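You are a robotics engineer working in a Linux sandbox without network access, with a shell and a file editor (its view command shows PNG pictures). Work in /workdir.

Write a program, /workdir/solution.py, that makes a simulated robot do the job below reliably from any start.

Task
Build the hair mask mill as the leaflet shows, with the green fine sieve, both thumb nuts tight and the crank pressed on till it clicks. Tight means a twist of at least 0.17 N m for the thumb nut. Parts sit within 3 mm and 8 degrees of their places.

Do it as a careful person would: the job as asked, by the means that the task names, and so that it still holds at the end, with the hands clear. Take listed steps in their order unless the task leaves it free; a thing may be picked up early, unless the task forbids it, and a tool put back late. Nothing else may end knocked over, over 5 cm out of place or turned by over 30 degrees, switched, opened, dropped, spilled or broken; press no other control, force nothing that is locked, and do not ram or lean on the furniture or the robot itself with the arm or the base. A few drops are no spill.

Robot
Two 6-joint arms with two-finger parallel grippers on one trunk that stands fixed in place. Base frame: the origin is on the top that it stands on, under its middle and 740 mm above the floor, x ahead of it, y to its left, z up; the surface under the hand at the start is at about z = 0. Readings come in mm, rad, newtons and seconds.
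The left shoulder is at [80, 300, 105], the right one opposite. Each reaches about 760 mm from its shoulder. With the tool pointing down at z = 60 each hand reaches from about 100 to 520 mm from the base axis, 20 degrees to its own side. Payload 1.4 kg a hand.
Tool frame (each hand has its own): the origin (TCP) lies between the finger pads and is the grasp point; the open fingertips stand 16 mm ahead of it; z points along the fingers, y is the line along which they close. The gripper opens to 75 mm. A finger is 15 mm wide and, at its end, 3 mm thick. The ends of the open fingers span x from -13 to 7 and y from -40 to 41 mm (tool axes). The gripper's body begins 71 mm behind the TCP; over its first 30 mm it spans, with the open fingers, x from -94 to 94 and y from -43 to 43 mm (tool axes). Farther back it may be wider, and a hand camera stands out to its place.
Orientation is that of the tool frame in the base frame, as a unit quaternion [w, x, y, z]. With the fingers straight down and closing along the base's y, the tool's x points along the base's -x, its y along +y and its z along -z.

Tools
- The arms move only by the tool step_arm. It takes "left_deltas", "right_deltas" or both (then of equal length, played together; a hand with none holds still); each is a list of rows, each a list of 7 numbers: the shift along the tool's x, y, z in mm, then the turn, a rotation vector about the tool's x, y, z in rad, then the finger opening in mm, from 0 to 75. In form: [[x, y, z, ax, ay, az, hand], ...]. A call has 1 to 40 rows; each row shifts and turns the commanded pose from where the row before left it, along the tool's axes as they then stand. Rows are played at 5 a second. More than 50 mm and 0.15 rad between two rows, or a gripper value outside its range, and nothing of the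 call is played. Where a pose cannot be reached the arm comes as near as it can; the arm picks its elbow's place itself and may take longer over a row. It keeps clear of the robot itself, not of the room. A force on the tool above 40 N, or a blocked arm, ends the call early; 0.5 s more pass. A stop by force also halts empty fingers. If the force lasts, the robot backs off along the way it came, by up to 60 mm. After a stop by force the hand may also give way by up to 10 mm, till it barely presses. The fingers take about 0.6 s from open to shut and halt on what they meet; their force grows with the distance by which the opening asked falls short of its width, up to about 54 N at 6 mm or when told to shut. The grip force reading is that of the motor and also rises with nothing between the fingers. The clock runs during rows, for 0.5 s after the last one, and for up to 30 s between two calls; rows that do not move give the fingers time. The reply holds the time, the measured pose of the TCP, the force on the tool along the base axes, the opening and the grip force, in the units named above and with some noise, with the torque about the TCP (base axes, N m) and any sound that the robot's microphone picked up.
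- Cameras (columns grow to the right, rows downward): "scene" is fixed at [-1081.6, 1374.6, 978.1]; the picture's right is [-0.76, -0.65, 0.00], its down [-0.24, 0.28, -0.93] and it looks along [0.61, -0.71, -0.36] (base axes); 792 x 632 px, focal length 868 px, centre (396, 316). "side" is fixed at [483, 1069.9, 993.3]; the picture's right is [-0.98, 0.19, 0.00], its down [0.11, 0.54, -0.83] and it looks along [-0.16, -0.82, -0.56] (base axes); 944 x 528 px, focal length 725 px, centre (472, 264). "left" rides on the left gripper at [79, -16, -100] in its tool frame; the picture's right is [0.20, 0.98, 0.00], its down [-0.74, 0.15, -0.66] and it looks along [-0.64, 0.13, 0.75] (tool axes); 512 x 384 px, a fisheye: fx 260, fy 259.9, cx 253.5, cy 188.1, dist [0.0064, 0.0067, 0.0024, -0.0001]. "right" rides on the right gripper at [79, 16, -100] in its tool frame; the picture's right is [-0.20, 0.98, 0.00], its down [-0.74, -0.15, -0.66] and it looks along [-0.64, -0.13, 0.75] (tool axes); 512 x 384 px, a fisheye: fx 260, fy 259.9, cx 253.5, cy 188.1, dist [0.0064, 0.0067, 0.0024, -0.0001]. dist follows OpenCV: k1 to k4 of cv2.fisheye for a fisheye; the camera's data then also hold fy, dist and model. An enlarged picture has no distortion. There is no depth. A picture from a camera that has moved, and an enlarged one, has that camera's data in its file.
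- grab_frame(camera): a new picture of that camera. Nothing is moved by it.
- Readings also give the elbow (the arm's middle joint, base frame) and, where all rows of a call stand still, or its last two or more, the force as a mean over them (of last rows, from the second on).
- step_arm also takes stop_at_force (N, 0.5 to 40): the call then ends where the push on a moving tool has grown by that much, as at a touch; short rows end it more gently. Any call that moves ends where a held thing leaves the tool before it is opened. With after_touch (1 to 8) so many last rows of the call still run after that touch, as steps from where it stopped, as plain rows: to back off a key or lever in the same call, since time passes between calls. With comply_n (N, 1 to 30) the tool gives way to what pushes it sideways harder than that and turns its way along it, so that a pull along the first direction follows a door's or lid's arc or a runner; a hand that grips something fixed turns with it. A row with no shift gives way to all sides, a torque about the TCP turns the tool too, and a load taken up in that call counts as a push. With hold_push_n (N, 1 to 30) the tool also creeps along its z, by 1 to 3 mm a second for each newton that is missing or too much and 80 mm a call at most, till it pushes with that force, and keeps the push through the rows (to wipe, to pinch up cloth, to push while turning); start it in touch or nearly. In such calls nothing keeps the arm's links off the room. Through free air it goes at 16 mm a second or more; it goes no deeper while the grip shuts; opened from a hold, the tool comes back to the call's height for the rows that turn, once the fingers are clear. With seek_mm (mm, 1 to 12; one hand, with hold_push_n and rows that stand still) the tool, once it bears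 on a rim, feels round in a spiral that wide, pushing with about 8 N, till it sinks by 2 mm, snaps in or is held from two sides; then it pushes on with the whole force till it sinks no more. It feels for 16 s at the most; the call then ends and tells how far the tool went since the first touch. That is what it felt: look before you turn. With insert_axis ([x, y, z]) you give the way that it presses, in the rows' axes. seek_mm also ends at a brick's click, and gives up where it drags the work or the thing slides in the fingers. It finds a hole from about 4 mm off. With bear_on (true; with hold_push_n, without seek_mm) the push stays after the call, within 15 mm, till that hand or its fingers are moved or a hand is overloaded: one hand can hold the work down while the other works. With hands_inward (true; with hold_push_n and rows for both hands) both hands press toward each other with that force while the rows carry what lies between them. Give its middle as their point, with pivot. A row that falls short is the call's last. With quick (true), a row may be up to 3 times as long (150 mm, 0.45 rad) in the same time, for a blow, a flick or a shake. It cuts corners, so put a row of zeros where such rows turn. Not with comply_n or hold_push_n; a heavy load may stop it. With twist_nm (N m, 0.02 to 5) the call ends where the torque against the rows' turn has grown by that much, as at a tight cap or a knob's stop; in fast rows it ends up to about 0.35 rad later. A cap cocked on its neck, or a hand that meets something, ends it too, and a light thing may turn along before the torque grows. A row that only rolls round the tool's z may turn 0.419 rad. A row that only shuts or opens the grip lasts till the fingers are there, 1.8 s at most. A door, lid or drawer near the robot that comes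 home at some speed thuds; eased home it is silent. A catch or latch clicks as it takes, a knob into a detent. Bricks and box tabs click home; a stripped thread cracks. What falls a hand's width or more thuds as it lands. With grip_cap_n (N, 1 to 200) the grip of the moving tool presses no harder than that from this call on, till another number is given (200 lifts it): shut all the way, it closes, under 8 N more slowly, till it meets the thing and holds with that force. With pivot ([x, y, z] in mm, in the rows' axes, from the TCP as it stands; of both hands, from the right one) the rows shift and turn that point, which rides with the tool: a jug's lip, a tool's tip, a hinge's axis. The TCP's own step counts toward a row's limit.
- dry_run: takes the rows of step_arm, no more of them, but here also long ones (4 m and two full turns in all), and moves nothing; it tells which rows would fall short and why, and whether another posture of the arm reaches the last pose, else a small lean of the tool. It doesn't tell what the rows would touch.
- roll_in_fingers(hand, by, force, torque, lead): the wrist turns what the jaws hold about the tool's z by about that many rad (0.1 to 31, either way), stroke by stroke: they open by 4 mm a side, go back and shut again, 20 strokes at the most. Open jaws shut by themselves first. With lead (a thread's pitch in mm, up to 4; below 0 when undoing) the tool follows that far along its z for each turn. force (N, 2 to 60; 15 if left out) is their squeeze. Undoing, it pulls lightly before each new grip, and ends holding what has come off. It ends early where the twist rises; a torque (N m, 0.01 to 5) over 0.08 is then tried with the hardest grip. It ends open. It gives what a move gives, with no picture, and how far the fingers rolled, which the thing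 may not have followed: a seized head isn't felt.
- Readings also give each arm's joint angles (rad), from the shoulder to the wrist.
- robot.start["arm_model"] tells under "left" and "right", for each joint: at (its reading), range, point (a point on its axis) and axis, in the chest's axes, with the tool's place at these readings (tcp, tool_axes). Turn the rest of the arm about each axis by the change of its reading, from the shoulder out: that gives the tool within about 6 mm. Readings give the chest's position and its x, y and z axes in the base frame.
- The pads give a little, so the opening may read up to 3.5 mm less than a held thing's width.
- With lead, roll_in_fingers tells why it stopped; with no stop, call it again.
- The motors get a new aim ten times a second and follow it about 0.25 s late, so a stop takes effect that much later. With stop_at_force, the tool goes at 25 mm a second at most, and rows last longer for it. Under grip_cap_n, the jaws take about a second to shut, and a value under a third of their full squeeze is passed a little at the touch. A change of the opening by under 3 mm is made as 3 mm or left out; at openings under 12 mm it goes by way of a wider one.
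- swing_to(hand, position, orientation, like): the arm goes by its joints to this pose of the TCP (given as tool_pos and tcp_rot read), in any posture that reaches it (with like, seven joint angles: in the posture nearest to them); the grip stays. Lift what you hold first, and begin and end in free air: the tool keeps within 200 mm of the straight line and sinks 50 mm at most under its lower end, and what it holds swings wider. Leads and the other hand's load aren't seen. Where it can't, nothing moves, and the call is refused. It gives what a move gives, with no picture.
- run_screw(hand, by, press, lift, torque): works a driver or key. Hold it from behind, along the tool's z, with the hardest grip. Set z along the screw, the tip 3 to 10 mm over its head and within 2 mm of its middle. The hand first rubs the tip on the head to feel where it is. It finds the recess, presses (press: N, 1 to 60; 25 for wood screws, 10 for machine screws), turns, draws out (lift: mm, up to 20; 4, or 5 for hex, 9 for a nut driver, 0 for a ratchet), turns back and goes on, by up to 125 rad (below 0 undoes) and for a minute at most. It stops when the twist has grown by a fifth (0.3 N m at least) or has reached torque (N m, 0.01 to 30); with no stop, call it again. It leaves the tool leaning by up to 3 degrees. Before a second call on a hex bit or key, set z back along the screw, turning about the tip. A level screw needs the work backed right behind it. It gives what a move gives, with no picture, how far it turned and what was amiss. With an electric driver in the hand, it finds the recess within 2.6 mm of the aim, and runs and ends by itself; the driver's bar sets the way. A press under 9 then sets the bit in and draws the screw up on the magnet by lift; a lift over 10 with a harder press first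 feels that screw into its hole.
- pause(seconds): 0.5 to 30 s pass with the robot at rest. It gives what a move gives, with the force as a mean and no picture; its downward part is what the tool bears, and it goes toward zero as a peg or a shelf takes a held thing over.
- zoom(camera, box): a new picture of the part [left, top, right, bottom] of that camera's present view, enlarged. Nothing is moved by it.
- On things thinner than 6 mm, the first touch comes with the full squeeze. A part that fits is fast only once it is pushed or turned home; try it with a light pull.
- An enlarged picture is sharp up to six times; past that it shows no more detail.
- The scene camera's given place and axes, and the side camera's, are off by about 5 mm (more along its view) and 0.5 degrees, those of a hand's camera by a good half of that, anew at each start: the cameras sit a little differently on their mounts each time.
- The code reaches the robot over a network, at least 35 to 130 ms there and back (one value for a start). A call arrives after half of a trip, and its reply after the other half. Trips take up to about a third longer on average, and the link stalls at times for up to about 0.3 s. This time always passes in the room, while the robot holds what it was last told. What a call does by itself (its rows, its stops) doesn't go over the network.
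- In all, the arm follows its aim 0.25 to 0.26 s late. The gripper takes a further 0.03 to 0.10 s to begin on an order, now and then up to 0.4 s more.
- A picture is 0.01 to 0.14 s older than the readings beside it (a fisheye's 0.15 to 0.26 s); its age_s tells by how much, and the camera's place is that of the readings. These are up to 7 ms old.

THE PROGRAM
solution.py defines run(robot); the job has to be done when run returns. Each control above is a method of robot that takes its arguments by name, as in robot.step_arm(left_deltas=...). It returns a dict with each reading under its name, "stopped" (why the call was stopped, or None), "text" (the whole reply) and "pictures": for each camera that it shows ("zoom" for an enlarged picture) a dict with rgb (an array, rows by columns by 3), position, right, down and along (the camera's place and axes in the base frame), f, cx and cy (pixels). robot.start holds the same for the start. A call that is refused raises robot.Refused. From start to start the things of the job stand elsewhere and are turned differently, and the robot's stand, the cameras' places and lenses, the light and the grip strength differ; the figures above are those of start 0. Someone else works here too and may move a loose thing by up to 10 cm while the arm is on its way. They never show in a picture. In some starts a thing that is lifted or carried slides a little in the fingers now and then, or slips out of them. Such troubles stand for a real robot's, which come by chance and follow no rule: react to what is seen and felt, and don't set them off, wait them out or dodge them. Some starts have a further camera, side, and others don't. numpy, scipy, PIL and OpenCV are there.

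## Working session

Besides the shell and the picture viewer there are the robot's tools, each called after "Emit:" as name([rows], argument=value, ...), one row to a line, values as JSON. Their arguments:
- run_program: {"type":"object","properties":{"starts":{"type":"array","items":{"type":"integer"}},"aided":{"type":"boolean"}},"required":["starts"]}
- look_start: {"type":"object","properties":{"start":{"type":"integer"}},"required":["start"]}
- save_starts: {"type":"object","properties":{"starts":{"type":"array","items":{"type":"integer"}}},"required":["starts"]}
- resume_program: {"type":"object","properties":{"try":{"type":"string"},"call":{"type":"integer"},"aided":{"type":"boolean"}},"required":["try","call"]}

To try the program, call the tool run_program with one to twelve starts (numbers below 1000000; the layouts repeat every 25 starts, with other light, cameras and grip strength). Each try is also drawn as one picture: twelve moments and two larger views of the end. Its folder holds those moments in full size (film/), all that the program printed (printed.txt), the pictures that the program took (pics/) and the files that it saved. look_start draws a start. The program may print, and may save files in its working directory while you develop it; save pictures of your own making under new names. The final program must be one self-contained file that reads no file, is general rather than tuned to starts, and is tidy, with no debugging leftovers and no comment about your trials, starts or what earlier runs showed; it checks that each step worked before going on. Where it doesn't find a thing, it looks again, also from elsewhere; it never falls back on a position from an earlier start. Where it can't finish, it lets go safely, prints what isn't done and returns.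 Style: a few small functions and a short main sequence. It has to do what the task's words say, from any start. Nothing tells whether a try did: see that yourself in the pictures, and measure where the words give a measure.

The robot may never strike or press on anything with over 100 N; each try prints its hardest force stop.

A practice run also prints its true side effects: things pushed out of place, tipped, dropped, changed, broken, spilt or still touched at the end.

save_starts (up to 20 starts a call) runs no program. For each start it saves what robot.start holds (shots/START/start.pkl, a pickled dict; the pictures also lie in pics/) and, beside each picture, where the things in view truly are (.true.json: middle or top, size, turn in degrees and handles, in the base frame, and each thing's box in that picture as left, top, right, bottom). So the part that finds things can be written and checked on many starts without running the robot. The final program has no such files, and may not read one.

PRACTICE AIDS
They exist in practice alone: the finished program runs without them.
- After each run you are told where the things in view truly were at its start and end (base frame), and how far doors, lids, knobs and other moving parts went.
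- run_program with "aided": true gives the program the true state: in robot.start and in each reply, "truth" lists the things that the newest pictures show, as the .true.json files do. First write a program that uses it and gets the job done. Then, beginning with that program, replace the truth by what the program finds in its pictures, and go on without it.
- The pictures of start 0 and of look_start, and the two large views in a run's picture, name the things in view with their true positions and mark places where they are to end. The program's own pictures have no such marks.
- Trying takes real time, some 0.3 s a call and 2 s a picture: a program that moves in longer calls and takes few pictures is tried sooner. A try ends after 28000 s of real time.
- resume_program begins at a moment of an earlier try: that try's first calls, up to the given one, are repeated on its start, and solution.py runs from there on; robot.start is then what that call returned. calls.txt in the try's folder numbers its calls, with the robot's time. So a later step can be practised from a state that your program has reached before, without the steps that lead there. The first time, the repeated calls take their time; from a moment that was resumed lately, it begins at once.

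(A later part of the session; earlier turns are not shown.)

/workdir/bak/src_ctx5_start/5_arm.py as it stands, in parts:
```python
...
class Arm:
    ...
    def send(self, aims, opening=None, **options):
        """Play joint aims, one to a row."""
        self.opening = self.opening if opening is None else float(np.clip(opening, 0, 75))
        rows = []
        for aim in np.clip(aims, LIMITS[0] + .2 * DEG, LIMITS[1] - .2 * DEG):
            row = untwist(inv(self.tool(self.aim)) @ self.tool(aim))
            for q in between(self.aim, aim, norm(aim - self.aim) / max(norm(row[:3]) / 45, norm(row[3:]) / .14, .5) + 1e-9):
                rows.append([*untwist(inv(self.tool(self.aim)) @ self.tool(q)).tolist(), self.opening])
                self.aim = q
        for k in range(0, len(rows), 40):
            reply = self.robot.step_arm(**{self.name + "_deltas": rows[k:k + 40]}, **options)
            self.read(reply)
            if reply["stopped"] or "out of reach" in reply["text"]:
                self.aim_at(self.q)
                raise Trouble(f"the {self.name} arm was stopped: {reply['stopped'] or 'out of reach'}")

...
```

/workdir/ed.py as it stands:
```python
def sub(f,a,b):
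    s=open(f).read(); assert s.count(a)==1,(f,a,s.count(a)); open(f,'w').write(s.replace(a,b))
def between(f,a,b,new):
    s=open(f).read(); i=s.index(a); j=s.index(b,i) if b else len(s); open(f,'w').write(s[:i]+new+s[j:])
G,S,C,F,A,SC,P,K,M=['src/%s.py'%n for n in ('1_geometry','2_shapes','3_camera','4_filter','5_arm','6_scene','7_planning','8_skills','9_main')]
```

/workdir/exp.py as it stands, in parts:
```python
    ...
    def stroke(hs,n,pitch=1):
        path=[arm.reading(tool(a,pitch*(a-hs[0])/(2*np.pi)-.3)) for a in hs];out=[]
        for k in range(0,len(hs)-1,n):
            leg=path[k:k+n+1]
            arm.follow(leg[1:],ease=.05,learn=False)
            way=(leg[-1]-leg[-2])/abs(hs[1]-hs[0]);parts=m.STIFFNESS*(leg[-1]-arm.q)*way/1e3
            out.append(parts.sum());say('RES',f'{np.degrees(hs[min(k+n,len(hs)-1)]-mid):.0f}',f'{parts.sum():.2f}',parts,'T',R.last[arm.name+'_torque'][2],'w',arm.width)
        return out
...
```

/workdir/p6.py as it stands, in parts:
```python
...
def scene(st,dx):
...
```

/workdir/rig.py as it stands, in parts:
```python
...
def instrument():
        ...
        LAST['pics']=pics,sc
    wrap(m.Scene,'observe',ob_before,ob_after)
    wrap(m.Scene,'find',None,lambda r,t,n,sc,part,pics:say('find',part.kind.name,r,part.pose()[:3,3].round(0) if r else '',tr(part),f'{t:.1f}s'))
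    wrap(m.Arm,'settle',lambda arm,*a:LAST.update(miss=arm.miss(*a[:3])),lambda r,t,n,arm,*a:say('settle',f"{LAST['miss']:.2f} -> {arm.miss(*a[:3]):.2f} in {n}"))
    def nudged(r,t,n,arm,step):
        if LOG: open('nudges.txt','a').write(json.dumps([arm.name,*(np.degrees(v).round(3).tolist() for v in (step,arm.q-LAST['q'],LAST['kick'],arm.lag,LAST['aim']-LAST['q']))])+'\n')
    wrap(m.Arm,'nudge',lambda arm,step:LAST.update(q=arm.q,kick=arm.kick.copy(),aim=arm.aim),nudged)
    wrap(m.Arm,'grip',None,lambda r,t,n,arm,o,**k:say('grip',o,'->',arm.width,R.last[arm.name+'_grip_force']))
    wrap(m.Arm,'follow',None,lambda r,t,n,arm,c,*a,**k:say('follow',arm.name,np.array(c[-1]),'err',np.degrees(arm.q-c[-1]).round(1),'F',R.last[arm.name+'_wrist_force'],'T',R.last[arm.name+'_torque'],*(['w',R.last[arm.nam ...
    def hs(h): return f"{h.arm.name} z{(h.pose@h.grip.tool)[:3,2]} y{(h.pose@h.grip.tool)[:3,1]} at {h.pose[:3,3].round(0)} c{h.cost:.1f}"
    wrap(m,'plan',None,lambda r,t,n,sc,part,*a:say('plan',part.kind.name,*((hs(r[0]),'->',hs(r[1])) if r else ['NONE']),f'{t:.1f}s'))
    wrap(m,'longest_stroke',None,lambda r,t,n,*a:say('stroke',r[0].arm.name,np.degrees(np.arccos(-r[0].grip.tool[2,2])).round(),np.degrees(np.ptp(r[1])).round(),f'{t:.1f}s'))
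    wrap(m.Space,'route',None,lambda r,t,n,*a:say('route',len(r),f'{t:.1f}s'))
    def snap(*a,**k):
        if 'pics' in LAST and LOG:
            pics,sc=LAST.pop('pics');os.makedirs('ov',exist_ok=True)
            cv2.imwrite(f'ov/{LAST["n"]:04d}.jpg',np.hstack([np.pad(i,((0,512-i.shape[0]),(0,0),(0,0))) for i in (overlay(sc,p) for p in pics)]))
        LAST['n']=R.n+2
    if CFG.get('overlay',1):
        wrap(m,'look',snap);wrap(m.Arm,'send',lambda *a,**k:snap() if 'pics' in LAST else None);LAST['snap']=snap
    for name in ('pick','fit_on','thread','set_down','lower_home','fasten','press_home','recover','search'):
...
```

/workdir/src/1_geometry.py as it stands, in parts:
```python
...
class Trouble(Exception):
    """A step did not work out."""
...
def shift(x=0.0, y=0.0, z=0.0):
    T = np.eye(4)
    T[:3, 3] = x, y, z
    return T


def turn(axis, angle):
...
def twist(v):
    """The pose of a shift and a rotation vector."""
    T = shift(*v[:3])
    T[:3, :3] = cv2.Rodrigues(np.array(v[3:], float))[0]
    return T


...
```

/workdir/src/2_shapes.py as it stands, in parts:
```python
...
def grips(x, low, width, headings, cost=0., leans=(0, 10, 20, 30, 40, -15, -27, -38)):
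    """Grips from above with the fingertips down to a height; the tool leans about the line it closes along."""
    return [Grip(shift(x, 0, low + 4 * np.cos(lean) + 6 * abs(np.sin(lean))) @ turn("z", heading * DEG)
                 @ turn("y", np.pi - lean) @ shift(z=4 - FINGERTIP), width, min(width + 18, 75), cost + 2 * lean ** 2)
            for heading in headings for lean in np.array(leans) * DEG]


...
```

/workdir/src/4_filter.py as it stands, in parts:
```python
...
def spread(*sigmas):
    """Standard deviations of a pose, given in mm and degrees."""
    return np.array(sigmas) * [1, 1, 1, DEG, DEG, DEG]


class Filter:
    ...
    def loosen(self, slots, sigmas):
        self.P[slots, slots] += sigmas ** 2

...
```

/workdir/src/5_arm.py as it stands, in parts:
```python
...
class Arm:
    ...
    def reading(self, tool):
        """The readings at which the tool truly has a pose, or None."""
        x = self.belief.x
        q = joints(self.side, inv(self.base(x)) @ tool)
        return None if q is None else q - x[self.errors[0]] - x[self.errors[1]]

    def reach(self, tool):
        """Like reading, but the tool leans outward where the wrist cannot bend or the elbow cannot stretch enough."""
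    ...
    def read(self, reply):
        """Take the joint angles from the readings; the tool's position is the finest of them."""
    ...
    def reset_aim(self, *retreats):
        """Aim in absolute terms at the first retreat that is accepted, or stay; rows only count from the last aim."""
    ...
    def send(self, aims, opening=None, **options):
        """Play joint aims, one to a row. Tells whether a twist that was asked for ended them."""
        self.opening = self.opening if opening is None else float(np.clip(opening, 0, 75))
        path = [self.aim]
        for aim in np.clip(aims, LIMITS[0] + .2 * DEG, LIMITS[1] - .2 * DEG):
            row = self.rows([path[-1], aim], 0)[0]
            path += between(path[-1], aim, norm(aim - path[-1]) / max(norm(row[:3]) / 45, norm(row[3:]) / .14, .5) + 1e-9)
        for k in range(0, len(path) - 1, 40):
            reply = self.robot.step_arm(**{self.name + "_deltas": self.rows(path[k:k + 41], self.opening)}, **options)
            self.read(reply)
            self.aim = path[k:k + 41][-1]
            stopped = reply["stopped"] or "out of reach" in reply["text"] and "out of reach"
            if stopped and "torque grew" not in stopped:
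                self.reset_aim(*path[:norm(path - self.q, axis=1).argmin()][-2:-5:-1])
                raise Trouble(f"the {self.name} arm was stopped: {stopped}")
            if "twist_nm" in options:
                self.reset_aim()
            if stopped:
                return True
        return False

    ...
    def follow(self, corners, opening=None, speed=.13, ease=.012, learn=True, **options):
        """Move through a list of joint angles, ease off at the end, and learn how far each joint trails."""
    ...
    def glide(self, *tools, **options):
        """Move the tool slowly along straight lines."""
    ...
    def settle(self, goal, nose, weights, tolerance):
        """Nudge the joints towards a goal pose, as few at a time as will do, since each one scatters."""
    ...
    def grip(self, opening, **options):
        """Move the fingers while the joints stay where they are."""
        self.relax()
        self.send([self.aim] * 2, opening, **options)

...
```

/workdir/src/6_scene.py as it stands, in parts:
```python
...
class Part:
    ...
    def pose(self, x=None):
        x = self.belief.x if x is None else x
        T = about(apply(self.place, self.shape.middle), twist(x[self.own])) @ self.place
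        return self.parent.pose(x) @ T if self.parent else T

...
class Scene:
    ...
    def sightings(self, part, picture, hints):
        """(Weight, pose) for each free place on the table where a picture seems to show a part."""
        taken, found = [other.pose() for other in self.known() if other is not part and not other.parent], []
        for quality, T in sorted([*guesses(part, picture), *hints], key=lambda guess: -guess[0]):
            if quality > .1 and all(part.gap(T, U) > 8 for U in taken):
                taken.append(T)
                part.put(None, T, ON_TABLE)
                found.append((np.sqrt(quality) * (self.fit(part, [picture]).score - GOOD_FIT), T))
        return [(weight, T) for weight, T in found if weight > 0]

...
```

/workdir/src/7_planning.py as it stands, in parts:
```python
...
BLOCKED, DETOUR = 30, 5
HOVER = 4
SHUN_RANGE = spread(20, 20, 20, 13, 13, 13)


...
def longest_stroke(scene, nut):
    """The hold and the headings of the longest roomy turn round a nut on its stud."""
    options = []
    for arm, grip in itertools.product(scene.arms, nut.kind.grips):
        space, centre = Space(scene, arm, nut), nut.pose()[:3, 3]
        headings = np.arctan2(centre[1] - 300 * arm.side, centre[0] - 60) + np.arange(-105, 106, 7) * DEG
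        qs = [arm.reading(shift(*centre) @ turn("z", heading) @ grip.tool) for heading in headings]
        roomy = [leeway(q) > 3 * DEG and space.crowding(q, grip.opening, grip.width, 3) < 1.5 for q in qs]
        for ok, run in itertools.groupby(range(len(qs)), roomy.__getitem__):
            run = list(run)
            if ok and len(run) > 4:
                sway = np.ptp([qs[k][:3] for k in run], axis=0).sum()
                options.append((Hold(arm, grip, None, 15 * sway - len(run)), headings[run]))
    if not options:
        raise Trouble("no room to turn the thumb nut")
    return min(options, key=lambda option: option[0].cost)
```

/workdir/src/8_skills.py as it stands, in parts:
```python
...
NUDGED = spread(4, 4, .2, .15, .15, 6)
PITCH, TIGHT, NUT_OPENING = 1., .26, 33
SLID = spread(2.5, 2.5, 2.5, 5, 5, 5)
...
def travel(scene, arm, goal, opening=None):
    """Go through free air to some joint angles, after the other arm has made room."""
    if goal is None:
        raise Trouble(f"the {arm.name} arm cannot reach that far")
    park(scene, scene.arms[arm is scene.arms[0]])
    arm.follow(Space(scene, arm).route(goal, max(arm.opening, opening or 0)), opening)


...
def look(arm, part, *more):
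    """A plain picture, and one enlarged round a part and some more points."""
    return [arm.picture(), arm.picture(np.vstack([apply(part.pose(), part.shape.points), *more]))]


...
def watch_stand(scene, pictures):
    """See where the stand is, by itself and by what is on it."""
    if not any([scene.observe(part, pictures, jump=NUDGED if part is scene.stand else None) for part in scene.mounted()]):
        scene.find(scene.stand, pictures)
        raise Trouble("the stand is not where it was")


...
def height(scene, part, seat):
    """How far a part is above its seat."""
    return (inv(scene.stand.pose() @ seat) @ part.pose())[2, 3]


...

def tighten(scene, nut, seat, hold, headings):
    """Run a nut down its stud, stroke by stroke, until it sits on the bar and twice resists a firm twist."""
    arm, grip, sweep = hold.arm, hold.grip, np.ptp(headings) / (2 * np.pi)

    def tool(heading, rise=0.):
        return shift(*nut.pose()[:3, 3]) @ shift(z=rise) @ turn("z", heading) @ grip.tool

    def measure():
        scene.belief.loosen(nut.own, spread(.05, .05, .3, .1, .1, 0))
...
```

```bash
cd /workdir; cat > /tmp/e.py <<'E'
from ed import *
s=open(K).read()
i=s.index('def tighten(')
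s=s[:i]+'''def stroke(arm, path, firm):
    """Turn a nut along a path; with a firm grip, feel its resistance as it goes. Tells how often it was that of a tight nut."""
    arm.grip(0, grip_cap_n=48 if firm else 22)
    if abs(arm.width - THUMB_NUT.grips[0].width) > 2:
        raise Trouble("the fingers missed the thumb nut")
    felt, leg = 0, 2 if firm else len(path)
    for k in range(0, len(path) - 1, leg):
        *_, before, end = path[k:k + leg + 1]
        arm.follow(path[k + 1:k + leg + 1], ease=.05 if firm else .1, learn=False)
        felt += firm and STIFFNESS @ ((end - arm.q) * (end - before)) / HEADING_STEP > TIGHT
        if felt > 1:
            break
    arm.grip(NUT_OPENING)
    return felt


def tighten(scene, nut, seat, hold, headings):
    """Run a nut down its stud, stroke by stroke, until it sits on the bar and resists a firm twist."""
    arm, drop = hold.arm, PITCH * np.ptp(headings) / (2 * np.pi)

    def tool(heading, rise=0.):
        return shift(*nut.pose()[:3, 3]) @ shift(z=rise) @ turn("z", heading) @ hold.grip.tool

    def measure():
        scene.belief.loosen(nut.own, spread(.05, .05, .2, .1, .1, 0))
        watch_stand(scene, look(arm, nut))
        return height(scene, nut, seat)

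    travel(scene, arm, arm.reach(tool(headings[0], 26)), NUT_OPENING)
    left = min(measure(), nut.kind.proud)
    arm.glide(tool(headings[0], 20), tool(headings[0]))
    for count in range(int(2 * nut.kind.proud / drop)):
        seen = measure()
        arm.settle(tool(headings[0]), [0, 0, FINGERTIP - 4], np.array([1, 1, .7, 10, 10, 2]), 1.5)
        path = [arm.reading(tool(a, z - .3)) for a, z in zip(headings, np.linspace(0, -drop, len(headings)))]
        if stroke(arm, path, left - count * drop < drop + .3 and seen < drop + 1.3) > 1:
            return
        nut.place = shift(z=-np.clip(seen, 0, drop)) @ nut.place
        arm.follow([arm.reading(tool(a)) for a in headings[::-1]], ease=.04)
    raise Trouble("the thumb nut does not get tight")
'''
open(K,'w').write(s)
sub(K,"PITCH, TIGHT, NUT_OPENING = 1., .26, 33","PITCH, NUT_OPENING = 1., 33\nTIGHT = 250  # N mm")
sub(P,"+ np.arange(-105, 106, 7) * DEG","+ np.arange(15, -16, -1) * HEADING_STEP")
sub(P,"HOVER = 4\n","HOVER = 4\nHEADING_STEP = 7 * DEG\n")
sub(P,'"""The hold and the headings of the longest roomy turn round a nut on its stud."""','"""The hold and the headings of the longest roomy clockwise turn round a nut on its stud."""')
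E
./r /tmp/e.py; grep -n "twist_nm\|resisted\|torque grew" src/*.py; sed -n 255,300p runs/033_start201/log.txt | head -0; grep "TOTAL\|rel " runs/033_start201/log.txt | sed -n 34,44p; awk '$1>=527 && $1<=548' runs/032_start201/log.txt | cut -c1-200
```

```text
src/5_arm.py:161:            if stopped and "torque grew" not in stopped:
src/5_arm.py:164:            if "twist_nm" in options:
src/5_arm.py:189:        resisted = self.send(aims + aims[-1:], opening, **options)
src/5_arm.py:193:        return resisted
 490 rel thumb nut [ 0.3 -0.   1.3 -0.   0.1  0. ] true [331.0, 58.0, 138.0] y-50.0 t0
 490 TOTAL 1904
 501 rel thumb nut [ 0.3 -0.   1.  -0.   0.1 -0. ] true [331.0, 58.0, 137.0] y-163.0 t0
 501 TOTAL 2016
 512 rel thumb nut [ 0.3 -0.   0.7 -0.   0.1 -0. ] true [331.0, 58.0, 137.0] y86.0 t0
 512 TOTAL 2128
 528 rel thumb nut [ 0.1 -0.1  0.4  0.   0.1 -0. ] true [331.0, 58.0, 137.0] y37.0 t0
 542 rel thumb nut [ 0.  -0.1  0.3  0.   0.  -0. ] true [331.0, 58.0, 137.0] y29.0 t0
 554 rel thumb nut [ 0.  -0.1  0.4 -0.   0.  -0. ] true [331.0, 58.0, 137.0] y25.0 t0
 565 rel thumb nut [ 0.  -0.1  0.3 -0.   0.  -0. ] true [331.0, 58.0, 137.0] y23.0 t0
 576 rel thumb nut [ 0.  -0.1  0.3 -0.   0.   0. ] true [331.0, 58.0, 137.0] y22.0 t0
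 527  follow left [-0.66  0.38  1.16  1.51  0.12 -1.01] err [-0.  -0.   0.9  0.1  0.   0.1] F [-0.7, -0.5, -3.8] T [-0.02, -0.07, -0.09]
 527 MOUNT thumb nut t=806 cpu=92 ([326.0, -1.0, 116.0], -88.0) ([330.0, -1.0, 70.0], -91.0)
 527  plan thumb nut left z[ 0.34 -0.07 -0.94] y[ 0.2   0.98 -0.  ] at [357. 246.  -0.] c0.2 -> left z[ 0.17 -0.29 -0.94] y[0.88 0.48 0.01] at [345. -57. 129.] c1.5 0.4s
 529  PICK thumb nut true [344.0, 241.0, 7.0] y167.0 t0
 530   route 3 0.6s
 531   follow left [-0.19 -0.02  2.18  0.67 -0.02 -0.02] err [ 0.4  0.1  1.2 -0.1 -0.7 -0.1] F [-1.8, -1.4, 1.3] T [0.1, 0.04, 0.09]
 533   obs thumb nut False [0.03, 0.03] 146 move [0. 0. 0.] [0. 0. 0.] 0.1s
 533    obs thumb nut True [0.42] 15 move [-5.3  3.6  6.8] [-0.  -0.  -0.1] 0.0s
 533    obs thumb nut False [0.0] 1 move [0. 0. 0.] [0. 0. 0.] 0.0s
 533   find thumb nut True [426. 161.   0.] true [260.0, 229.0, 7.0] y165.0 t0 0.2s
 533  TROUBLE in pick the thumb nut is not where it was
 533  >> Trying again: the thumb nut is not where it was.
 533  RECOVER thumb nut true [260.0, 229.0, 7.0] y165.0 t0
 535   grip 40.4 -> 40.3 0.0
 536   follow left [-0.18 -0.06  2.06  0.85 -0.03 -0.02] err [-0.  -0.6  0.8 -0.4  0.   0. ] F [0.0, 0.1, -5.1] T [-0.01, -0.09, -0.05]
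 536  plan thumb nut NONE 0.8s
 536  SEARCH thumb nut 
 537   route 3 0.5s
 538   follow left [ 0.14 -0.06  1.73  1.24 -0.58 -1.93] err [ 0.2  0.3  0.4 -0.   0.  -0.1] F [-5.1, -3.5, -5.2] T [0.15, -0.11, -0.02]
 540   route 3 0.4s
 541   follow left [ 0.05 -0.24  1.72  1.37 -0.66 -0.82] err [-0.  -1.  -0.   0.1  0.  -0.4] F [1.3, 0.0, -2.6] T [0.09, -0.08, 0.07]
 542    obs thumb nut True [0.78] 91 move [-0.2 -0.3 -0.2] [-0.  -0.  -0.4] 0.0s
 542    obs thumb nut True [0.77] 88 move [-0.8  0.1  0. ] [-0.  -0.   0.1] 0.0s
 542   find thumb nut True [273. 234.  -0.] true [260.0, 229.0, 7.0] y165.0 t0 0.3s
 542  plan thumb nut left z[ 0.34  0.07 -0.94] y[-0.2   0.98  0.  ] at [273. 234.  -0.] c0.3 -> left z[ 0.17 -0.29 -0.94] y[0.88 0.48 0.01] at [345. -57. 129.] c1.5 0.5s
 544  PICK thumb nut true [260.0, 229.0, 7.0] y165.0 t0
 545   route 3 0.4s
 546   follow left [-0.36 -0.32  2.42  0.78  0.17 -0.57] err [ 0.1 -0.4  0.2  0.4 -0.3 -0. ] F [5.5, -0.7, 2.4] T [-0.05, 0.12, 0.02]
 548   obs thumb nut True [0.61, 0.64] 148 move [-0.9  1.2  1.8] [-0.2 -0.  -2.4] 0.2s
```

```bash
cd /workdir; cat src/3_camera.py; cat src/4_filter.py; cat sm.py
```

```text
# ---------------------------------------------------------------- pictures

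COMPASS = np.c_[np.cos(midpoints(16) * 2 * np.pi), np.sin(midpoints(16) * 2 * np.pi)]


class Picture:
    """A plain (fisheye) or enlarged (pinhole) picture of a hand camera."""

    def __init__(self, data, arm):
        self.rgb, self.arm, self.q, self.width = data["rgb"], arm, arm.q, arm.width
        self.size = np.array(self.rgb.shape[1::-1])
        self.focal = np.array([data["f"], data.get("fy", data["f"])])
        self.centre = np.array([data["cx"], data["cy"]]) - .5
        self.lens = np.r_[data["dist"][::-1], 1] if "dist" in data else None

    def project(self, X):
        if self.lens is None:
            scale = 1 / np.maximum(X[..., 2], 1e-3)
        else:
            r = np.hypot(X[..., 0], X[..., 1]) + 1e-9
            angle = np.arctan2(r, X[..., 2])
            scale = angle * np.polyval(self.lens, angle ** 2) / r
        return X[..., :2] * scale[..., None] * self.focal + self.centre

    def ray(self, pixel):
        x = (pixel - self.centre) / self.focal
        if self.lens is None:
            return unit(np.r_[x, 1])
        angle = norm(x)
        for _ in range(6):
            angle = norm(x) / np.polyval(self.lens, angle ** 2)
        return np.r_[unit(x) * np.sin(angle), np.cos(angle)]

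    def shows(self, X, border=4):
        u = self.project(X)
        return (u > border).all(-1) & (u < self.size - border).all(-1) & (X[..., 2] > .5 * norm(X, axis=-1))

    def smooth(self):
        """The picture with less grain and stronger colours."""
        image = cv2.GaussianBlur(self.rgb.astype(np.float32), (0, 0), 1.0)
        return 2 * image - image.mean(2, keepdims=True)

    def colours(self):
        """How warm, how rosy and how light each pixel is; all are 0 for the table's wood."""
        red, green, blue = np.log(cv2.GaussianBlur(self.rgb / self.arm.wood, (0, 0), .7) + .04).transpose(2, 0, 1)
        return 1.3 * red + green - 2.3 * blue, 2.3 * red - 3.6 * green + 1.3 * blue, (red + green + blue) / 3

    def wood(self, least):
        """Where the table shows. Glare makes it look less warm, nearly like the walls."""
        warm, rosy, light = self.colours
        return (cv2.GaussianBlur(warm, (0, 0), 1.5) > least) & (warm < .65) & (abs(rosy) < .3) & (light > -.8)

    def table(self):
        """Where the bare table surely shows: in large patches with the wood's colour and its grain."""
        warm = self.colours[0]
        grain = np.minimum(abs(cv2.GaussianBlur(warm, (0, 0), 1.2) - cv2.GaussianBlur(warm, (0, 0), 4)), .1)
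        sure = cv2.morphologyEx(self.wood(.03).astype(np.uint8), cv2.MORPH_CLOSE, np.ones((35, 35))) > 0
        labels = label(binary_erosion(self.wood(-.3) & sure, iterations=2))[0]
        areas, grains = np.bincount(labels.ravel()), np.bincount(labels.ravel(), grain.ravel())
        return (labels > 0) & ((areas > 3000) & (grains > .02 * areas))[labels]

    def edge_peaks(self, pixels, normals, reach):
        """Strength (0 to 1) and place of the edges that cross each normal."""
        steps, image = np.arange(-reach - 2, reach + 3.), self.smooth
        line = pixels[:, None] + normals[:, None] * steps[:, None]
        beside = (normals[:, ::-1] * [1, -1])[:, None]
        a, b, c = (cv2.remap(image, (line + k * beside).astype(np.float32), None, cv2.INTER_LINEAR,
                             borderMode=cv2.BORDER_REPLICATE) for k in (-1.5, 0, 1.5))
        colour, askew = (a + b + c) / 3, norm(c - a, axis=2)[:, 2:-2] / 3
        slope = norm(colour[:, 2:] - colour[:, :-2], axis=2) / 2
        a, b, c = slope[:, :-2], slope[:, 1:-1], slope[:, 2:]
        peak = (b > a) & (b >= c) & (askew < .6 * b)
        faint = .05 * (colour[:, 2:-2].mean(2) + 25)
        return peak * b ** 2 / (b ** 2 + faint ** 2), steps[2:-2] + peak * .5 * (a - c) / np.minimum(a - 2 * b + c, -1e-9)


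def visible_edges(shape, T, screens):
    """The edge samples that a camera at the origin sees of a shape at T, past the (shape, pose) screens."""
    E = shape.edges
    sight = unit(inv(T)[:3, 3] - E[:, :3])
    a, b = (sight * E[:, 6:9]).sum(1), (sight * E[:, 9:12]).sum(1)
    facing = (a * b <= 0) | ((E[:, 12] > 0) & (a > 0) & (b > 0))
    E, sight = E[facing], sight[facing]
    steps = np.r_[.7, 1.3, np.arange(2, 20.), np.arange(20, 80, 1.7), np.linspace(80, norm(apply(T, shape.middle)), 40)]
    rays = (E[:, :3] + .3 * unit(E[:, 6:9] + E[:, 9:12]))[:, None] + sight[:, None] * steps[:, None]
    hidden = shape.holds(rays).any(1)
    for screen, pose in screens:
        hidden[~hidden] = screen.holds(apply(inv(pose) @ T, rays[~hidden])).any(1)
    return E[~hidden]


class Outline:
    """The edges found in one picture near those of a shape."""

    def __init__(self, picture, edges, T, reach):
        self.picture, self.points = picture, edges[:, :3]
        X = apply(T, self.points)
        self.pixels = picture.project(X)
        along = picture.project(X + edges[:, 3:6] @ T[:3, :3].T * .1) - self.pixels
        self.normals = unit(along[:, ::-1] * [1, -1])
        self.scale = picture.focal[0] / norm(X, axis=1)
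        self.strength, self.place = picture.edge_peaks(self.pixels, self.normals, int(2 * reach * self.scale.max()) + 3)

    def offsets(self, T):
        return ((self.picture.project(apply(T, self.points)) - self.pixels) * self.normals).sum(1)

    def match(self, T, reach):
        """For each sample: how well it lies on an edge, the miss in pixels, and the miss's weight."""
        spread = np.maximum(.6 * reach * self.scale, .9)
        miss = self.place - self.offsets(T)[:, None]
        merit = self.strength * np.exp(-.5 * (miss / spread[:, None]) ** 2)
        best = np.arange(len(miss)), merit.argmax(1)
        return merit[best], miss[best], merit[best] / np.maximum(spread, .25 * self.scale) ** 2 / max(4, len(miss) / 30)


@dataclass
class Fit:
    """A pose, how well it lies on the edges (0 to 1), their hold on it, their pull and how many samples told so."""
    pose: np.ndarray
    score: float = 0.
    information: np.ndarray = None
    pull: np.ndarray = None
    count: int = 1


def fit_edges(pictures, shape, T, prior, stiffness, screens, reach):
    """Refine a shape's pose T in the camera's frame; a spring ties it to the prior pose."""
    for span in (reach, reach / 2, min(reach / 3, .8), .5):
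        edges = visible_edges(shape, T, screens)
        shown = [(picture, edges[picture.shows(apply(T, edges[:, :3]))]) for picture in pictures]
        outlines = [Outline(picture, part, T, span) for picture, part in shown if len(part) > 5]
        if not outlines:
            return Fit(T)
        J = np.concatenate([slopes(lambda v: o.offsets(T @ twist(v)), np.zeros(6)) for o in outlines])
        for k in range(5):
            merit, miss, weight = np.concatenate([o.match(T, span * .85 ** k) for o in outlines], axis=1)
            information = J.T @ (J * weight[:, None])
            pull = J.T @ (weight * miss) - stiffness @ untwist(inv(prior) @ T)
            T = T @ twist(np.linalg.solve(stiffness + information, pull))
    return Fit(T, merit.sum() / (len(merit) + 5), information, stiffness @ untwist(inv(prior) @ T), len(merit))
# ---------------------------------------------------------------- estimation

def spread(*sigmas):
    """Standard deviations of a pose, given in mm and degrees."""
    return np.array(sigmas) * [1, 1, 1, DEG, DEG, DEG]


class Filter:
    """A Kalman filter over corrections x to the arms' readings and to the poses of the parts."""

    def __init__(self):
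        self.x, self.P = np.zeros(0), np.zeros((0, 0))

    def add(self, sigmas):
        self.x, self.P = np.r_[self.x, 0 * sigmas], block_diag(self.P, np.diag(sigmas ** 2))
        return np.arange(len(self.x))[-len(sigmas):]

    def loosen(self, slots, sigmas):
        self.P[slots, slots] += sigmas ** 2

    def fade(self, slots, keep, sigmas):
        """Keep a share of what is known and draw the rest anew."""
        self.x[slots] *= keep
        self.P[slots] *= keep
        self.P[:, slots] *= keep
        self.loosen(slots, sigmas * np.sqrt(1 - keep ** 2))

    def predict(self, model, slots, x):
        """A pose that depends on some slots of x, and its Jacobian."""
        T, pick = model(x), np.eye(len(x))[slots]
        return T, slopes(lambda v: untwist(inv(T) @ model(x + v @ pick)), np.zeros(len(slots))) @ pick

    def update(self, model, slots, fit, noise):
        """Take in what the edges in a picture say about a pose."""
        x = self.x
        for _ in range(3):
            T, J = self.predict(model, slots, x)
            gain = self.P @ J.T @ np.linalg.inv(np.eye(6) + fit.information @ (J @ self.P @ J.T + noise))
            x, last = self.x + gain @ (fit.pull - fit.information @ (untwist(inv(fit.pose) @ T) + J @ (self.x - x))), x
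            if norm((J @ (x - last))[3:]) < .5 * DEG:
                break
        P = self.P - gain @ fit.information @ J @ self.P
        self.x, self.P = x, (P + P.T) / 2

    def insist(self, model, slots, sigmas):
        """Take in that a pose is about the identity."""
        self.update(model, slots, Fit(np.eye(4), 1., np.diag(sigmas ** -2), np.zeros(6)), np.zeros((6, 6)))
import sys,glob,re
for d in sorted(sum((glob.glob('runs/'+a+'*') for a in sys.argv[1:]),[])):
    L=open(d+'/log.txt').read().split('\n');M=[(int(l.split()[0]),l) for l in L if ' MOUNT ' in l];last=int([l for l in L if l.strip()][-1].split()[0])
    print('==',d,' '.join(f"{l.split('MOUNT ')[1].split(' t=')[0].split()[-1]}:{b-a}" for (a,l),b in zip(M,[n for n,_ in M[1:]]+[last])),'| plans',sum(' plan ' in l for l in L),'setdowns',sum('SET_DOWN' in l for l in L))
    for l in L:
        if ('>>' in l and 'is built' not in l) or ('!!' in l and 'dry_run' not in l and 'snap' not in l and 'torque grew' not in l) or 'END' in l or 'SEATED False' in l: print('   ',l[:230])
```

```bash
cd /workdir; cat > /tmp/e.py <<'E'
from ed import *
sub(A,'''"""Play joint aims, one to a row. Tells whether a twist that was asked for ended them."""''','''"""Play joint aims, one to a row."""''')
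sub(A,'''            if stopped and "torque grew" not in stopped:
''','''            if stopped:
''')
sub(A,'''            if "twist_nm" in options:
                self.reset_aim()
            if stopped:
                return True
        return False
''','')
sub(A,"        resisted = self.send(aims","        self.send(aims")
sub(A,"        return resisted\n","")
sub(SC,'''                found.append((np.sqrt(quality) * (self.fit(part, [picture]).score - GOOD_FIT), T))
''','''                fit = self.fit(part, [picture])
                found.append((np.sqrt(quality) * (fit.score - GOOD_FIT) * (fit.count > 25), T))
''')
E
./r /tmp/e.py; sed -i "s/,\*(\['w',R.last\[arm.name+'_gripper_width'\],R.last\[arm.name+'_grip_force'\]\] if 'twist_nm' in k else \[\])/,*(['RES',round(float(m.STIFFNESS@((c[-1]-arm.q)*(c[-1]-c[-2]))\/m.HEADING_STEP))] if k.get('learn',1)==False and 'ease' in k and len(c)>1 else [])/" rig.py; grep -c "'RES'" rig.py
sed -i "s/^    wrap(m.Space,'route'/    wrap(m,'stroke',None,lambda r,t,n,arm,path,firm:say('STROKE',firm,r))\n    wrap(m.Space,'route'/" rig.py
echo '{"skip":0,"keep":0}' > cfg.json; ./r -c "import rig"
```

```text
1
```

Emit:
run_program(starts=[202,213], aided=true)

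```text
start 202: the program ran to its end; ended at 1999 s after 1382 calls; force stops 0; side effects: none; picture: runs/034_start202/film.png
truly, at the start (base frame, mm): catch cup middle [449.0, -147.0, 29.0], turned -85.0 degrees; mill hopper middle [406.0, -269.0, 23.0], turned -22.0 degrees; fine sieve middle [357.0, -136.0, 13.0], turned -85.0 degrees; mill paddle middle [234.0, -408.0, 36.0], turned -171.0 degrees; bridge bar middle [424.0, 11.0, 5.0], turned -81.0 degrees; spacer ring middle [193.0, -229.0, 5.0], turned -34.0 degrees; thumb nut middle [174.0, 75.0, 7.0], turned -69.0 degrees; thumb nut middle [434.0, 183.0, 7.0], turned -122.0 degrees; crank middle [192.0, 5.0, 10.0], turned -124.0 degrees; thumb screw middle [396.0, 298.0, 16.0], turned -90.0 degrees; yellow comb row middle [411.0, 361.0, 21.0], turned -90.0 degrees; red comb row middle [411.0, 397.0, 21.0], turned -90.0 degrees; blue comb row middle [411.0, 433.0, 21.0], turned -90.0 degrees; brush back middle [291.0, 412.0, 16.0], turned -90.0 degrees; green comb row middle [411.0, 469.0, 21.0], turned -90.0 degrees; coarse sieve middle [266.0, -152.0, 13.0], turned -90.0 degrees
truly, at the end (base frame, mm): catch cup middle [325.0, -5.0, 43.0], turned -18.0 degrees; mill hopper middle [326.0, -6.0, 97.0], turned 93.0 degrees; fine sieve middle [327.0, -6.0, 90.0], turned -55.0 degrees; mill paddle middle [324.0, -5.0, 116.0], turned -97.0 degrees; bridge bar middle [327.0, -6.0, 125.0], turned -87.0 degrees; spacer ring middle [327.0, -6.0, 134.0], turned -10.0 degrees; thumb nut middle [323.0, 54.0, 137.0], turned -15.0 degrees; thumb nut middle [329.0, -65.0, 137.0], turned 151.0 degrees; crank middle [327.0, -23.0, 159.0], turned -88.0 degrees; brush back middle [291.0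, 412.0, 16.0], turned -90.0 degrees; thumb screw middle [396.0, 298.0, 16.0], turned -90.0 degrees; yellow comb row middle [411.0, 361.0, 21.0], turned -90.0 degrees; red comb row middle [411.0, 397.0, 21.0], turned -90.0 degrees; blue comb row middle [411.0, 433.0, 21.0], turned -90.0 degrees; coarse sieve middle [266.0, -152.0, 13.0], turned -90.0 degrees; green comb row middle [411.0, 469.0, 21.0], turned -90.0 degrees
  52  >> Trying again: the right arm was stopped: stopped in row 5 (right hand): the held thing left the tool; the commanded pose is now the measured one.
  57  >> Trying again: the cup has slipped out of the fingers.
 341 >> Trying again: the fingers missed the thumb nut.
1332  >> Trying again: the crank does not click.
1382 >> The mill is built.
1382 calls 1382 pics 334 t 1999 wall 3374 cpu 199

start 213: the program ran to its end; ended at 1094 s after 714 calls; force stops 0; side effects: none; picture: runs/034_start213/film.png
truly, at the start (base frame, mm): catch cup middle [428.0, -329.0, 29.0], turned -8.0 degrees; mill hopper middle [304.0, -209.0, 23.0], turned -6.0 degrees; fine sieve middle [328.0, -80.0, 13.0], turned -168.0 degrees; mill paddle middle [160.0, -258.0, 36.0], turned -106.0 degrees; bridge bar middle [417.0, 80.0, 5.0], turned 100.0 degrees; spacer ring middle [75.0, -44.0, 5.0], turned -44.0 degrees; thumb nut middle [49.0, 106.0, 7.0], turned 140.0 degrees; thumb nut middle [446.0, 274.0, 7.0], turned 147.0 degrees; crank middle [184.0, 46.0, 10.0], turned -100.0 degrees; thumb screw middle [346.0, 348.0, 16.0], turned -90.0 degrees; yellow comb row middle [361.0, 411.0, 21.0], turned -90.0 degrees; red comb row middle [361.0, 447.0, 21.0], turned -90.0 degrees; blue comb row middle [361.0, 483.0, 21.0], turned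 -90.0 degrees; green comb row middle [361.0, 519.0, 21.0], turned -90.0 degrees; brush back middle [241.0, 462.0, 16.0], turned -90.0 degrees; leaflet middle [583.0, -72.0, 133.0], turned -90.0 degrees
truly, at the end (base frame, mm): catch cup middle [280.0, 48.0, 43.0], turned 70.0 degrees; mill hopper middle [281.0, 48.0, 97.0], turned 90.0 degrees; fine sieve middle [281.0, 48.0, 90.0], turned -142.0 degrees; mill paddle middle [282.0, 45.0, 116.0], turned 28.0 degrees; bridge bar middle [281.0, 47.0, 125.0], turned 90.0 degrees; spacer ring middle [282.0, 47.0, 134.0], turned 166.0 degrees; thumb nut middle [280.0, -12.0, 137.0], turned 76.0 degrees; thumb nut middle [281.0, 108.0, 137.0], turned -12.0 degrees; crank middle [280.0, 30.0, 159.0], turned -91.0 degrees; thumb screw middle [346.0, 348.0, 16.0], turned -90.0 degrees; yellow comb row middle [361.0, 411.0, 21.0], turned -90.0 degrees; brush back middle [241.0, 462.0, 16.0], turned -90.0 degrees; red comb row middle [361.0, 447.0, 21.0], turned -90.0 degrees; blue comb row middle [361.0, 483.0, 21.0], turned -90.0 degrees; coarse sieve middle [216.0, -102.0, 13.0], turned -90.0 degrees; green comb row middle [361.0, 519.0, 21.0], turned -90.0 degrees
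 714 >> The mill is built.
 714 calls 714 pics 240 t 1094 wall 1829 cpu 138
```

```bash
cd /workdir; ./r sm.py 034; for r in 202 213; do echo == $r; awk '/FASTEN/{f=1} /MOUNT/{f=0} f' runs/034_start$r/log.txt | grep -v "obs \|route" | awk '/FASTEN|stroke |TROUBLE/{print substr($0,1,100);next} /rel /{h=$0; sub(/.*rel thumb nut/,"",h)} /settle/{s=$0; sub(/.*settle/,"",s)} /grip 0/{w=$5} /RES/{res=res" "$NF} /STROKE/{print $1,h,"|",s,"| w",w,$3,$4,"RES",res; res=""}'; done | cut -c1-190
```

```text
== runs/034_start202 cup:67 hopper:35 sieve:36 paddle:43 bar:58 nut:183 nut:632 ring:156 crank:134 | plans 12 setdowns 3
      51     !! step_arm ['stopped in row 5 (right hand): the held thing left the tool; the commanded pose is now the measured one'] ['stopped in row 5 (right hand)']
      52  >> Trying again: the right arm was stopped: stopped in row 5 (right hand): the held thing left the tool; the commanded pose is now the measured one.
      57  >> Trying again: the cup has slipped out of the fingers.
     341 >> Trying again: the fingers missed the thumb nut.
    1332  >> Trying again: the crank does not click.
== runs/034_start213 cup:52 hopper:42 sieve:36 paddle:51 bar:41 nut:189 nut:152 ring:45 crank:68 | plans 10 setdowns 1
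== 202
 313 FASTEN thumb nut true [331.0, 58.0, 143.0] y3.0 t0
 313  stroke left 10.0 210.0 0.4s
 338  TROUBLE in stroke the fingers missed the thumb nut
 341 FASTEN thumb nut true [331.0, 58.0, 143.0] y5.0 t0
 341  stroke left 10.0 210.0 0.4s
356  [-1.   0.2  6.4  0.  -0.2 -0. ] true [331.0, 58.0, 143.0] y5.0 t0 |  3.59 -> 0.44 in 3 | w 22.1 False 0 RES  43
365  [-1.   0.1  6.  -0.  -0.3  0. ] true [331.0, 58.0, 142.0] y154.0 t0 |  2.14 -> 1.25 in 1 | w 22.0 False 0 RES  77
375  [-1.1  0.1  5.4 -0.1 -0.3  0. ] true [331.0, 58.0, 142.0] y-53.0 t0 |  2.36 -> 1.09 in 2 | w 22.0 False 0 RES  28
385  [-1.1  0.1  4.9 -0.1 -0.4  0. ] true [331.0, 58.0, 141.0] y98.0 t0 |  2.90 -> 0.27 in 2 | w 22.1 False 0 RES  92
395  [-1.1  0.1  4.2 -0.1 -0.4  0. ] true [331.0, 58.0, 141.0] y-114.0 t0 |  3.18 -> 0.72 in 2 | w 22.1 False 0 RES  126
405  [-1.1  0.1  3.6 -0.1 -0.4 -0. ] true [331.0, 58.0, 140.0] y34.0 t0 |  2.67 -> 0.39 in 2 | w 22.1 False 0 RES  165
413  [-1.1  0.1  3.  -0.1 -0.5  0. ] true [331.0, 58.0, 139.0] y-176.0 t0 |  1.35 -> 1.35 in 0 | w 22.0 False 0 RES  1
423  [-1.   0.1  2.4 -0.1 -0.5 -0. ] true [331.0, 58.0, 139.0] y-24.0 t0 |  1.74 -> 1.00 in 2 | w 22.0 False 0 RES  107
431  [-1.   0.1  1.8 -0.2 -0.5 -0. ] true [331.0, 58.0, 138.0] y126.0 t0 |  1.25 -> 1.25 in 0 | w 22.0 False 0 RES  134
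442  [-1.1  0.1  1.2 -0.2 -0.6  0. ] true [331.0, 58.0, 138.0] y-82.0 t0 |  1.56 -> 0.72 in 3 | w 22.0 False 0 RES  128
457  [-1.1  0.1  0.6 -0.2 -0.6 -0. ] true [331.0, 58.0, 137.0] y71.0 t0 |  2.29 -> 0.36 in 1 | w 21.6 True 2 RES  163 150 140 226 240 299 436
 947 FASTEN thumb nut true [331.0, -65.0, 143.0] y179.0 t0
 947  stroke right 10.0 161.0 0.4s
961  [-0.3  0.   6.6 -0.  -0.   0. ] true [331.0, -65.0, 143.0] y179.0 t0 |  1.35 -> 1.35 in 0 | w 22.1 False 0 RES  73
970  [-0.3  0.1  6.2  0.  -0.1 -0. ] true [331.0, -65.0, 142.0] y19.0 t0 |  1.58 -> 1.03 in 1 | w 21.8 False 0 RES  134
978  [-0.3  0.1  5.7 -0.  -0.1 -0. ] true [331.0, -65.0, 142.0] y-141.0 t0 |  1.22 -> 1.22 in 0 | w 22.0 False 0 RES  199
987  [-0.2  0.1  5.3 -0.  -0.1 -0. ] true [331.0, -65.0, 142.0] y62.0 t0 |  2.49 -> 1.14 in 1 | w 22.0 False 0 RES  195
995  [-0.2  0.1  4.8 -0.  -0.2 -0. ] true [331.0, -65.0, 141.0] y-98.0 t0 |  0.57 -> 0.57 in 0 | w 22.0 False 0 RES  215
1003  [-0.2  0.1  4.4 -0.  -0.1 -0. ] true [331.0, -65.0, 141.0] y101.0 t0 |  1.47 -> 1.47 in 0 | w 22.0 False 0 RES  213
1011  [-0.2  0.1  3.9 -0.  -0.2 -0. ] true [331.0, -65.0, 140.0] y-58.0 t0 |  1.11 -> 1.11 in 0 | w 22.0 False 0 RES  256
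1021  [-0.2  0.1  3.5 -0.  -0.2  0. ] true [331.0, -65.0, 140.0] y144.0 t0 |  1.74 -> 1.31 in 2 | w 22.0 False 0 RES  280
1030  [-0.2  0.1  3.  -0.  -0.1 -0. ] true [331.0, -65.0, 139.0] y-21.0 t0 |  1.91 -> 1.47 in 1 | w 21.8 False 0 RES  278
1042  [-0.2  0.1  2.6 -0.  -0.2  0. ] true [331.0, -65.0, 139.0] y179.0 t0 |  1.74 -> 0.65 in 4 | w 22.0 False 0 RES  290
1053  [-0.2  0.1  2.1 -0.1 -0.2  0. ] true [331.0, -65.0, 139.0] y19.0 t0 |  2.21 -> 0.67 in 3 | w 21.8 False 0 RES  267
1062  [-0.2  0.1  1.7 -0.  -0.2 -0. ] true [331.0, -65.0, 138.0] y-143.0 t0 |  1.84 -> 1.36 in 1 | w 22.0 False 0 RES  391
1071  [-0.2  0.1  1.1 -0.  -0.2 -0. ] true [331.0, -65.0, 138.0] y60.0 t0 |  1.66 -> 1.20 in 1 | w 22.1 False 0 RES  228
1089  [-0.2  0.1  0.7 -0.  -0.2  0. ] true [330.0, -65.0, 137.0] y-95.0 t0 |  1.78 -> 1.11 in 3 | w 21.4 True 2 RES  116 125 108 118 151 233 368 551
== 213
 299 FASTEN thumb nut true [281.0, -12.0, 143.0] y95.0 t0
 299  stroke left 10.0 168.0 0.4s
313  [-0.2  0.2  6.2  0.  -0.2 -0. ] true [281.0, -12.0, 143.0] y95.0 t0 |  1.48 -> 1.48 in 0 | w 22.0 False 0 RES  82
323  [-0.2  0.2  5.7  0.  -0.2 -0. ] true [281.0, -12.0, 142.0] y-71.0 t0 |  3.38 -> 1.48 in 2 | w 22.0 False 0 RES  149
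331  [-0.2  0.2  5.2  0.  -0.2 -0. ] true [281.0, -12.0, 142.0] y123.0 t0 |  1.24 -> 1.24 in 0 | w 22.0 False 0 RES  211
339  [-0.2  0.2  4.7  0.  -0.2  0. ] true [281.0, -12.0, 142.0] y-42.0 t0 |  1.05 -> 1.05 in 0 | w 22.0 False 0 RES  175
352  [-0.2  0.2  4.2  0.  -0.3  0. ] true [281.0, -12.0, 141.0] y149.0 t0 |  2.59 -> 0.88 in 5 | w 22.0 False 0 RES  158
362  [-0.2  0.2  3.8  0.1 -0.3  0. ] true [281.0, -12.0, 141.0] y-18.0 t0 |  2.65 -> 1.03 in 2 | w 21.6 False 0 RES  152
371  [-0.2  0.2  3.3  0.1 -0.3  0. ] true [281.0, -12.0, 140.0] y174.0 t0 |  1.74 -> 0.86 in 1 | w 22.0 False 0 RES  77
381  [-0.2  0.2  2.9  0.1 -0.3 -0. ] true [281.0, -12.0, 140.0] y7.0 t0 |  2.68 -> 1.31 in 2 | w 22.0 False 0 RES  64
391  [-0.2  0.3  2.5  0.1 -0.3 -0. ] true [281.0, -12.0, 139.0] y-158.0 t0 |  2.01 -> 1.22 in 2 | w 22.0 False 0 RES  89
400  [-0.2  0.2  1.9  0.1 -0.3  0. ] true [281.0, -12.0, 139.0] y34.0 t0 |  1.54 -> 0.79 in 1 | w 22.0 False 0 RES  72
408  [-0.1  0.2  1.4  0.1 -0.2 -0. ] true [281.0, -12.0, 138.0] y-133.0 t0 |  0.98 -> 0.98 in 0 | w 21.6 False 0 RES  66
416  [-0.1  0.2  0.9  0.1 -0.3  0. ] true [281.0, -12.0, 138.0] y58.0 t0 |  1.46 -> 1.46 in 0 | w 22.0 False 0 RES  126
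436  [-0.1  0.2  0.5  0.1 -0.3  0. ] true [281.0, -12.0, 137.0] y-109.0 t0 |  1.58 -> 0.57 in 1 | w 21.2 True 0 RES  72 89 73 64 39 4 40 9 41 29 105 247
446  [-0.1  0.2  0.   0.2 -0.2  0. ] true [281.0, -12.0, 137.0] y84.0 t0 |  1.77 -> 1.21 in 1 | w 22.0 True 2 RES  421 296
 490 FASTEN thumb nut true [281.0, 108.0, 143.0] y29.0 t0
 490  stroke left 10.0 210.0 0.3s
504  [-0.1 -0.3  6.8  0.2 -0.1  0. ] true [281.0, 108.0, 143.0] y29.0 t0 |  3.34 -> 1.40 in 1 | w 22.0 False 0 RES  7
513  [-0.2 -0.3  6.4  0.2 -0.1  0. ] true [281.0, 108.0, 142.0] y178.0 t0 |  3.31 -> 1.20 in 1 | w 22.0 False 0 RES  22
521  [-0.2 -0.3  5.8  0.2 -0.2  0. ] true [281.0, 108.0, 142.0] y-32.0 t0 |  1.45 -> 1.45 in 0 | w 22.0 False 0 RES  58
530  [-0.2 -0.3  5.2  0.2 -0.2 -0. ] true [281.0, 108.0, 141.0] y119.0 t0 |  2.85 -> 1.46 in 1 | w 22.0 False 0 RES  186
541  [-0.2 -0.3  4.6  0.3 -0.2 -0. ] true [281.0, 108.0, 141.0] y-94.0 t0 |  2.01 -> 0.91 in 3 | w 22.0 False 0 RES  214
549  [-0.2 -0.3  3.9  0.3 -0.2 -0. ] true [281.0, 108.0, 140.0] y55.0 t0 |  1.32 -> 1.32 in 0 | w 22.0 False 0 RES  215
557  [-0.2 -0.3  3.3  0.3 -0.2 -0. ] true [281.0, 108.0, 139.0] y-155.0 t0 |  1.31 -> 1.31 in 0 | w 22.0 False 0 RES  135
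565  [-0.3 -0.3  2.7  0.4 -0.2  0. ] true [281.0, 108.0, 139.0] y-5.0 t0 |  1.20 -> 1.20 in 0 | w 22.0 False 0 RES  233
574  [-0.3 -0.3  2.1  0.4 -0.2  0. ] true [281.0, 108.0, 138.0] y145.0 t0 |  1.96 -> 1.32 in 1 | w 22.0 False 0 RES  187
583  [-0.3 -0.2  1.5  0.4 -0.2 -0. ] true [281.0, 108.0, 138.0] y-66.0 t0 |  2.08 -> 0.96 in 1 | w 22.0 False 0 RES  154
598  [-0.3 -0.3  0.9  0.4 -0.2  0. ] true [281.0, 108.0, 137.0] y84.0 t0 |  2.42 -> 1.24 in 1 | w 21.6 True 2 RES  137 182 192 168 239 331 489
```

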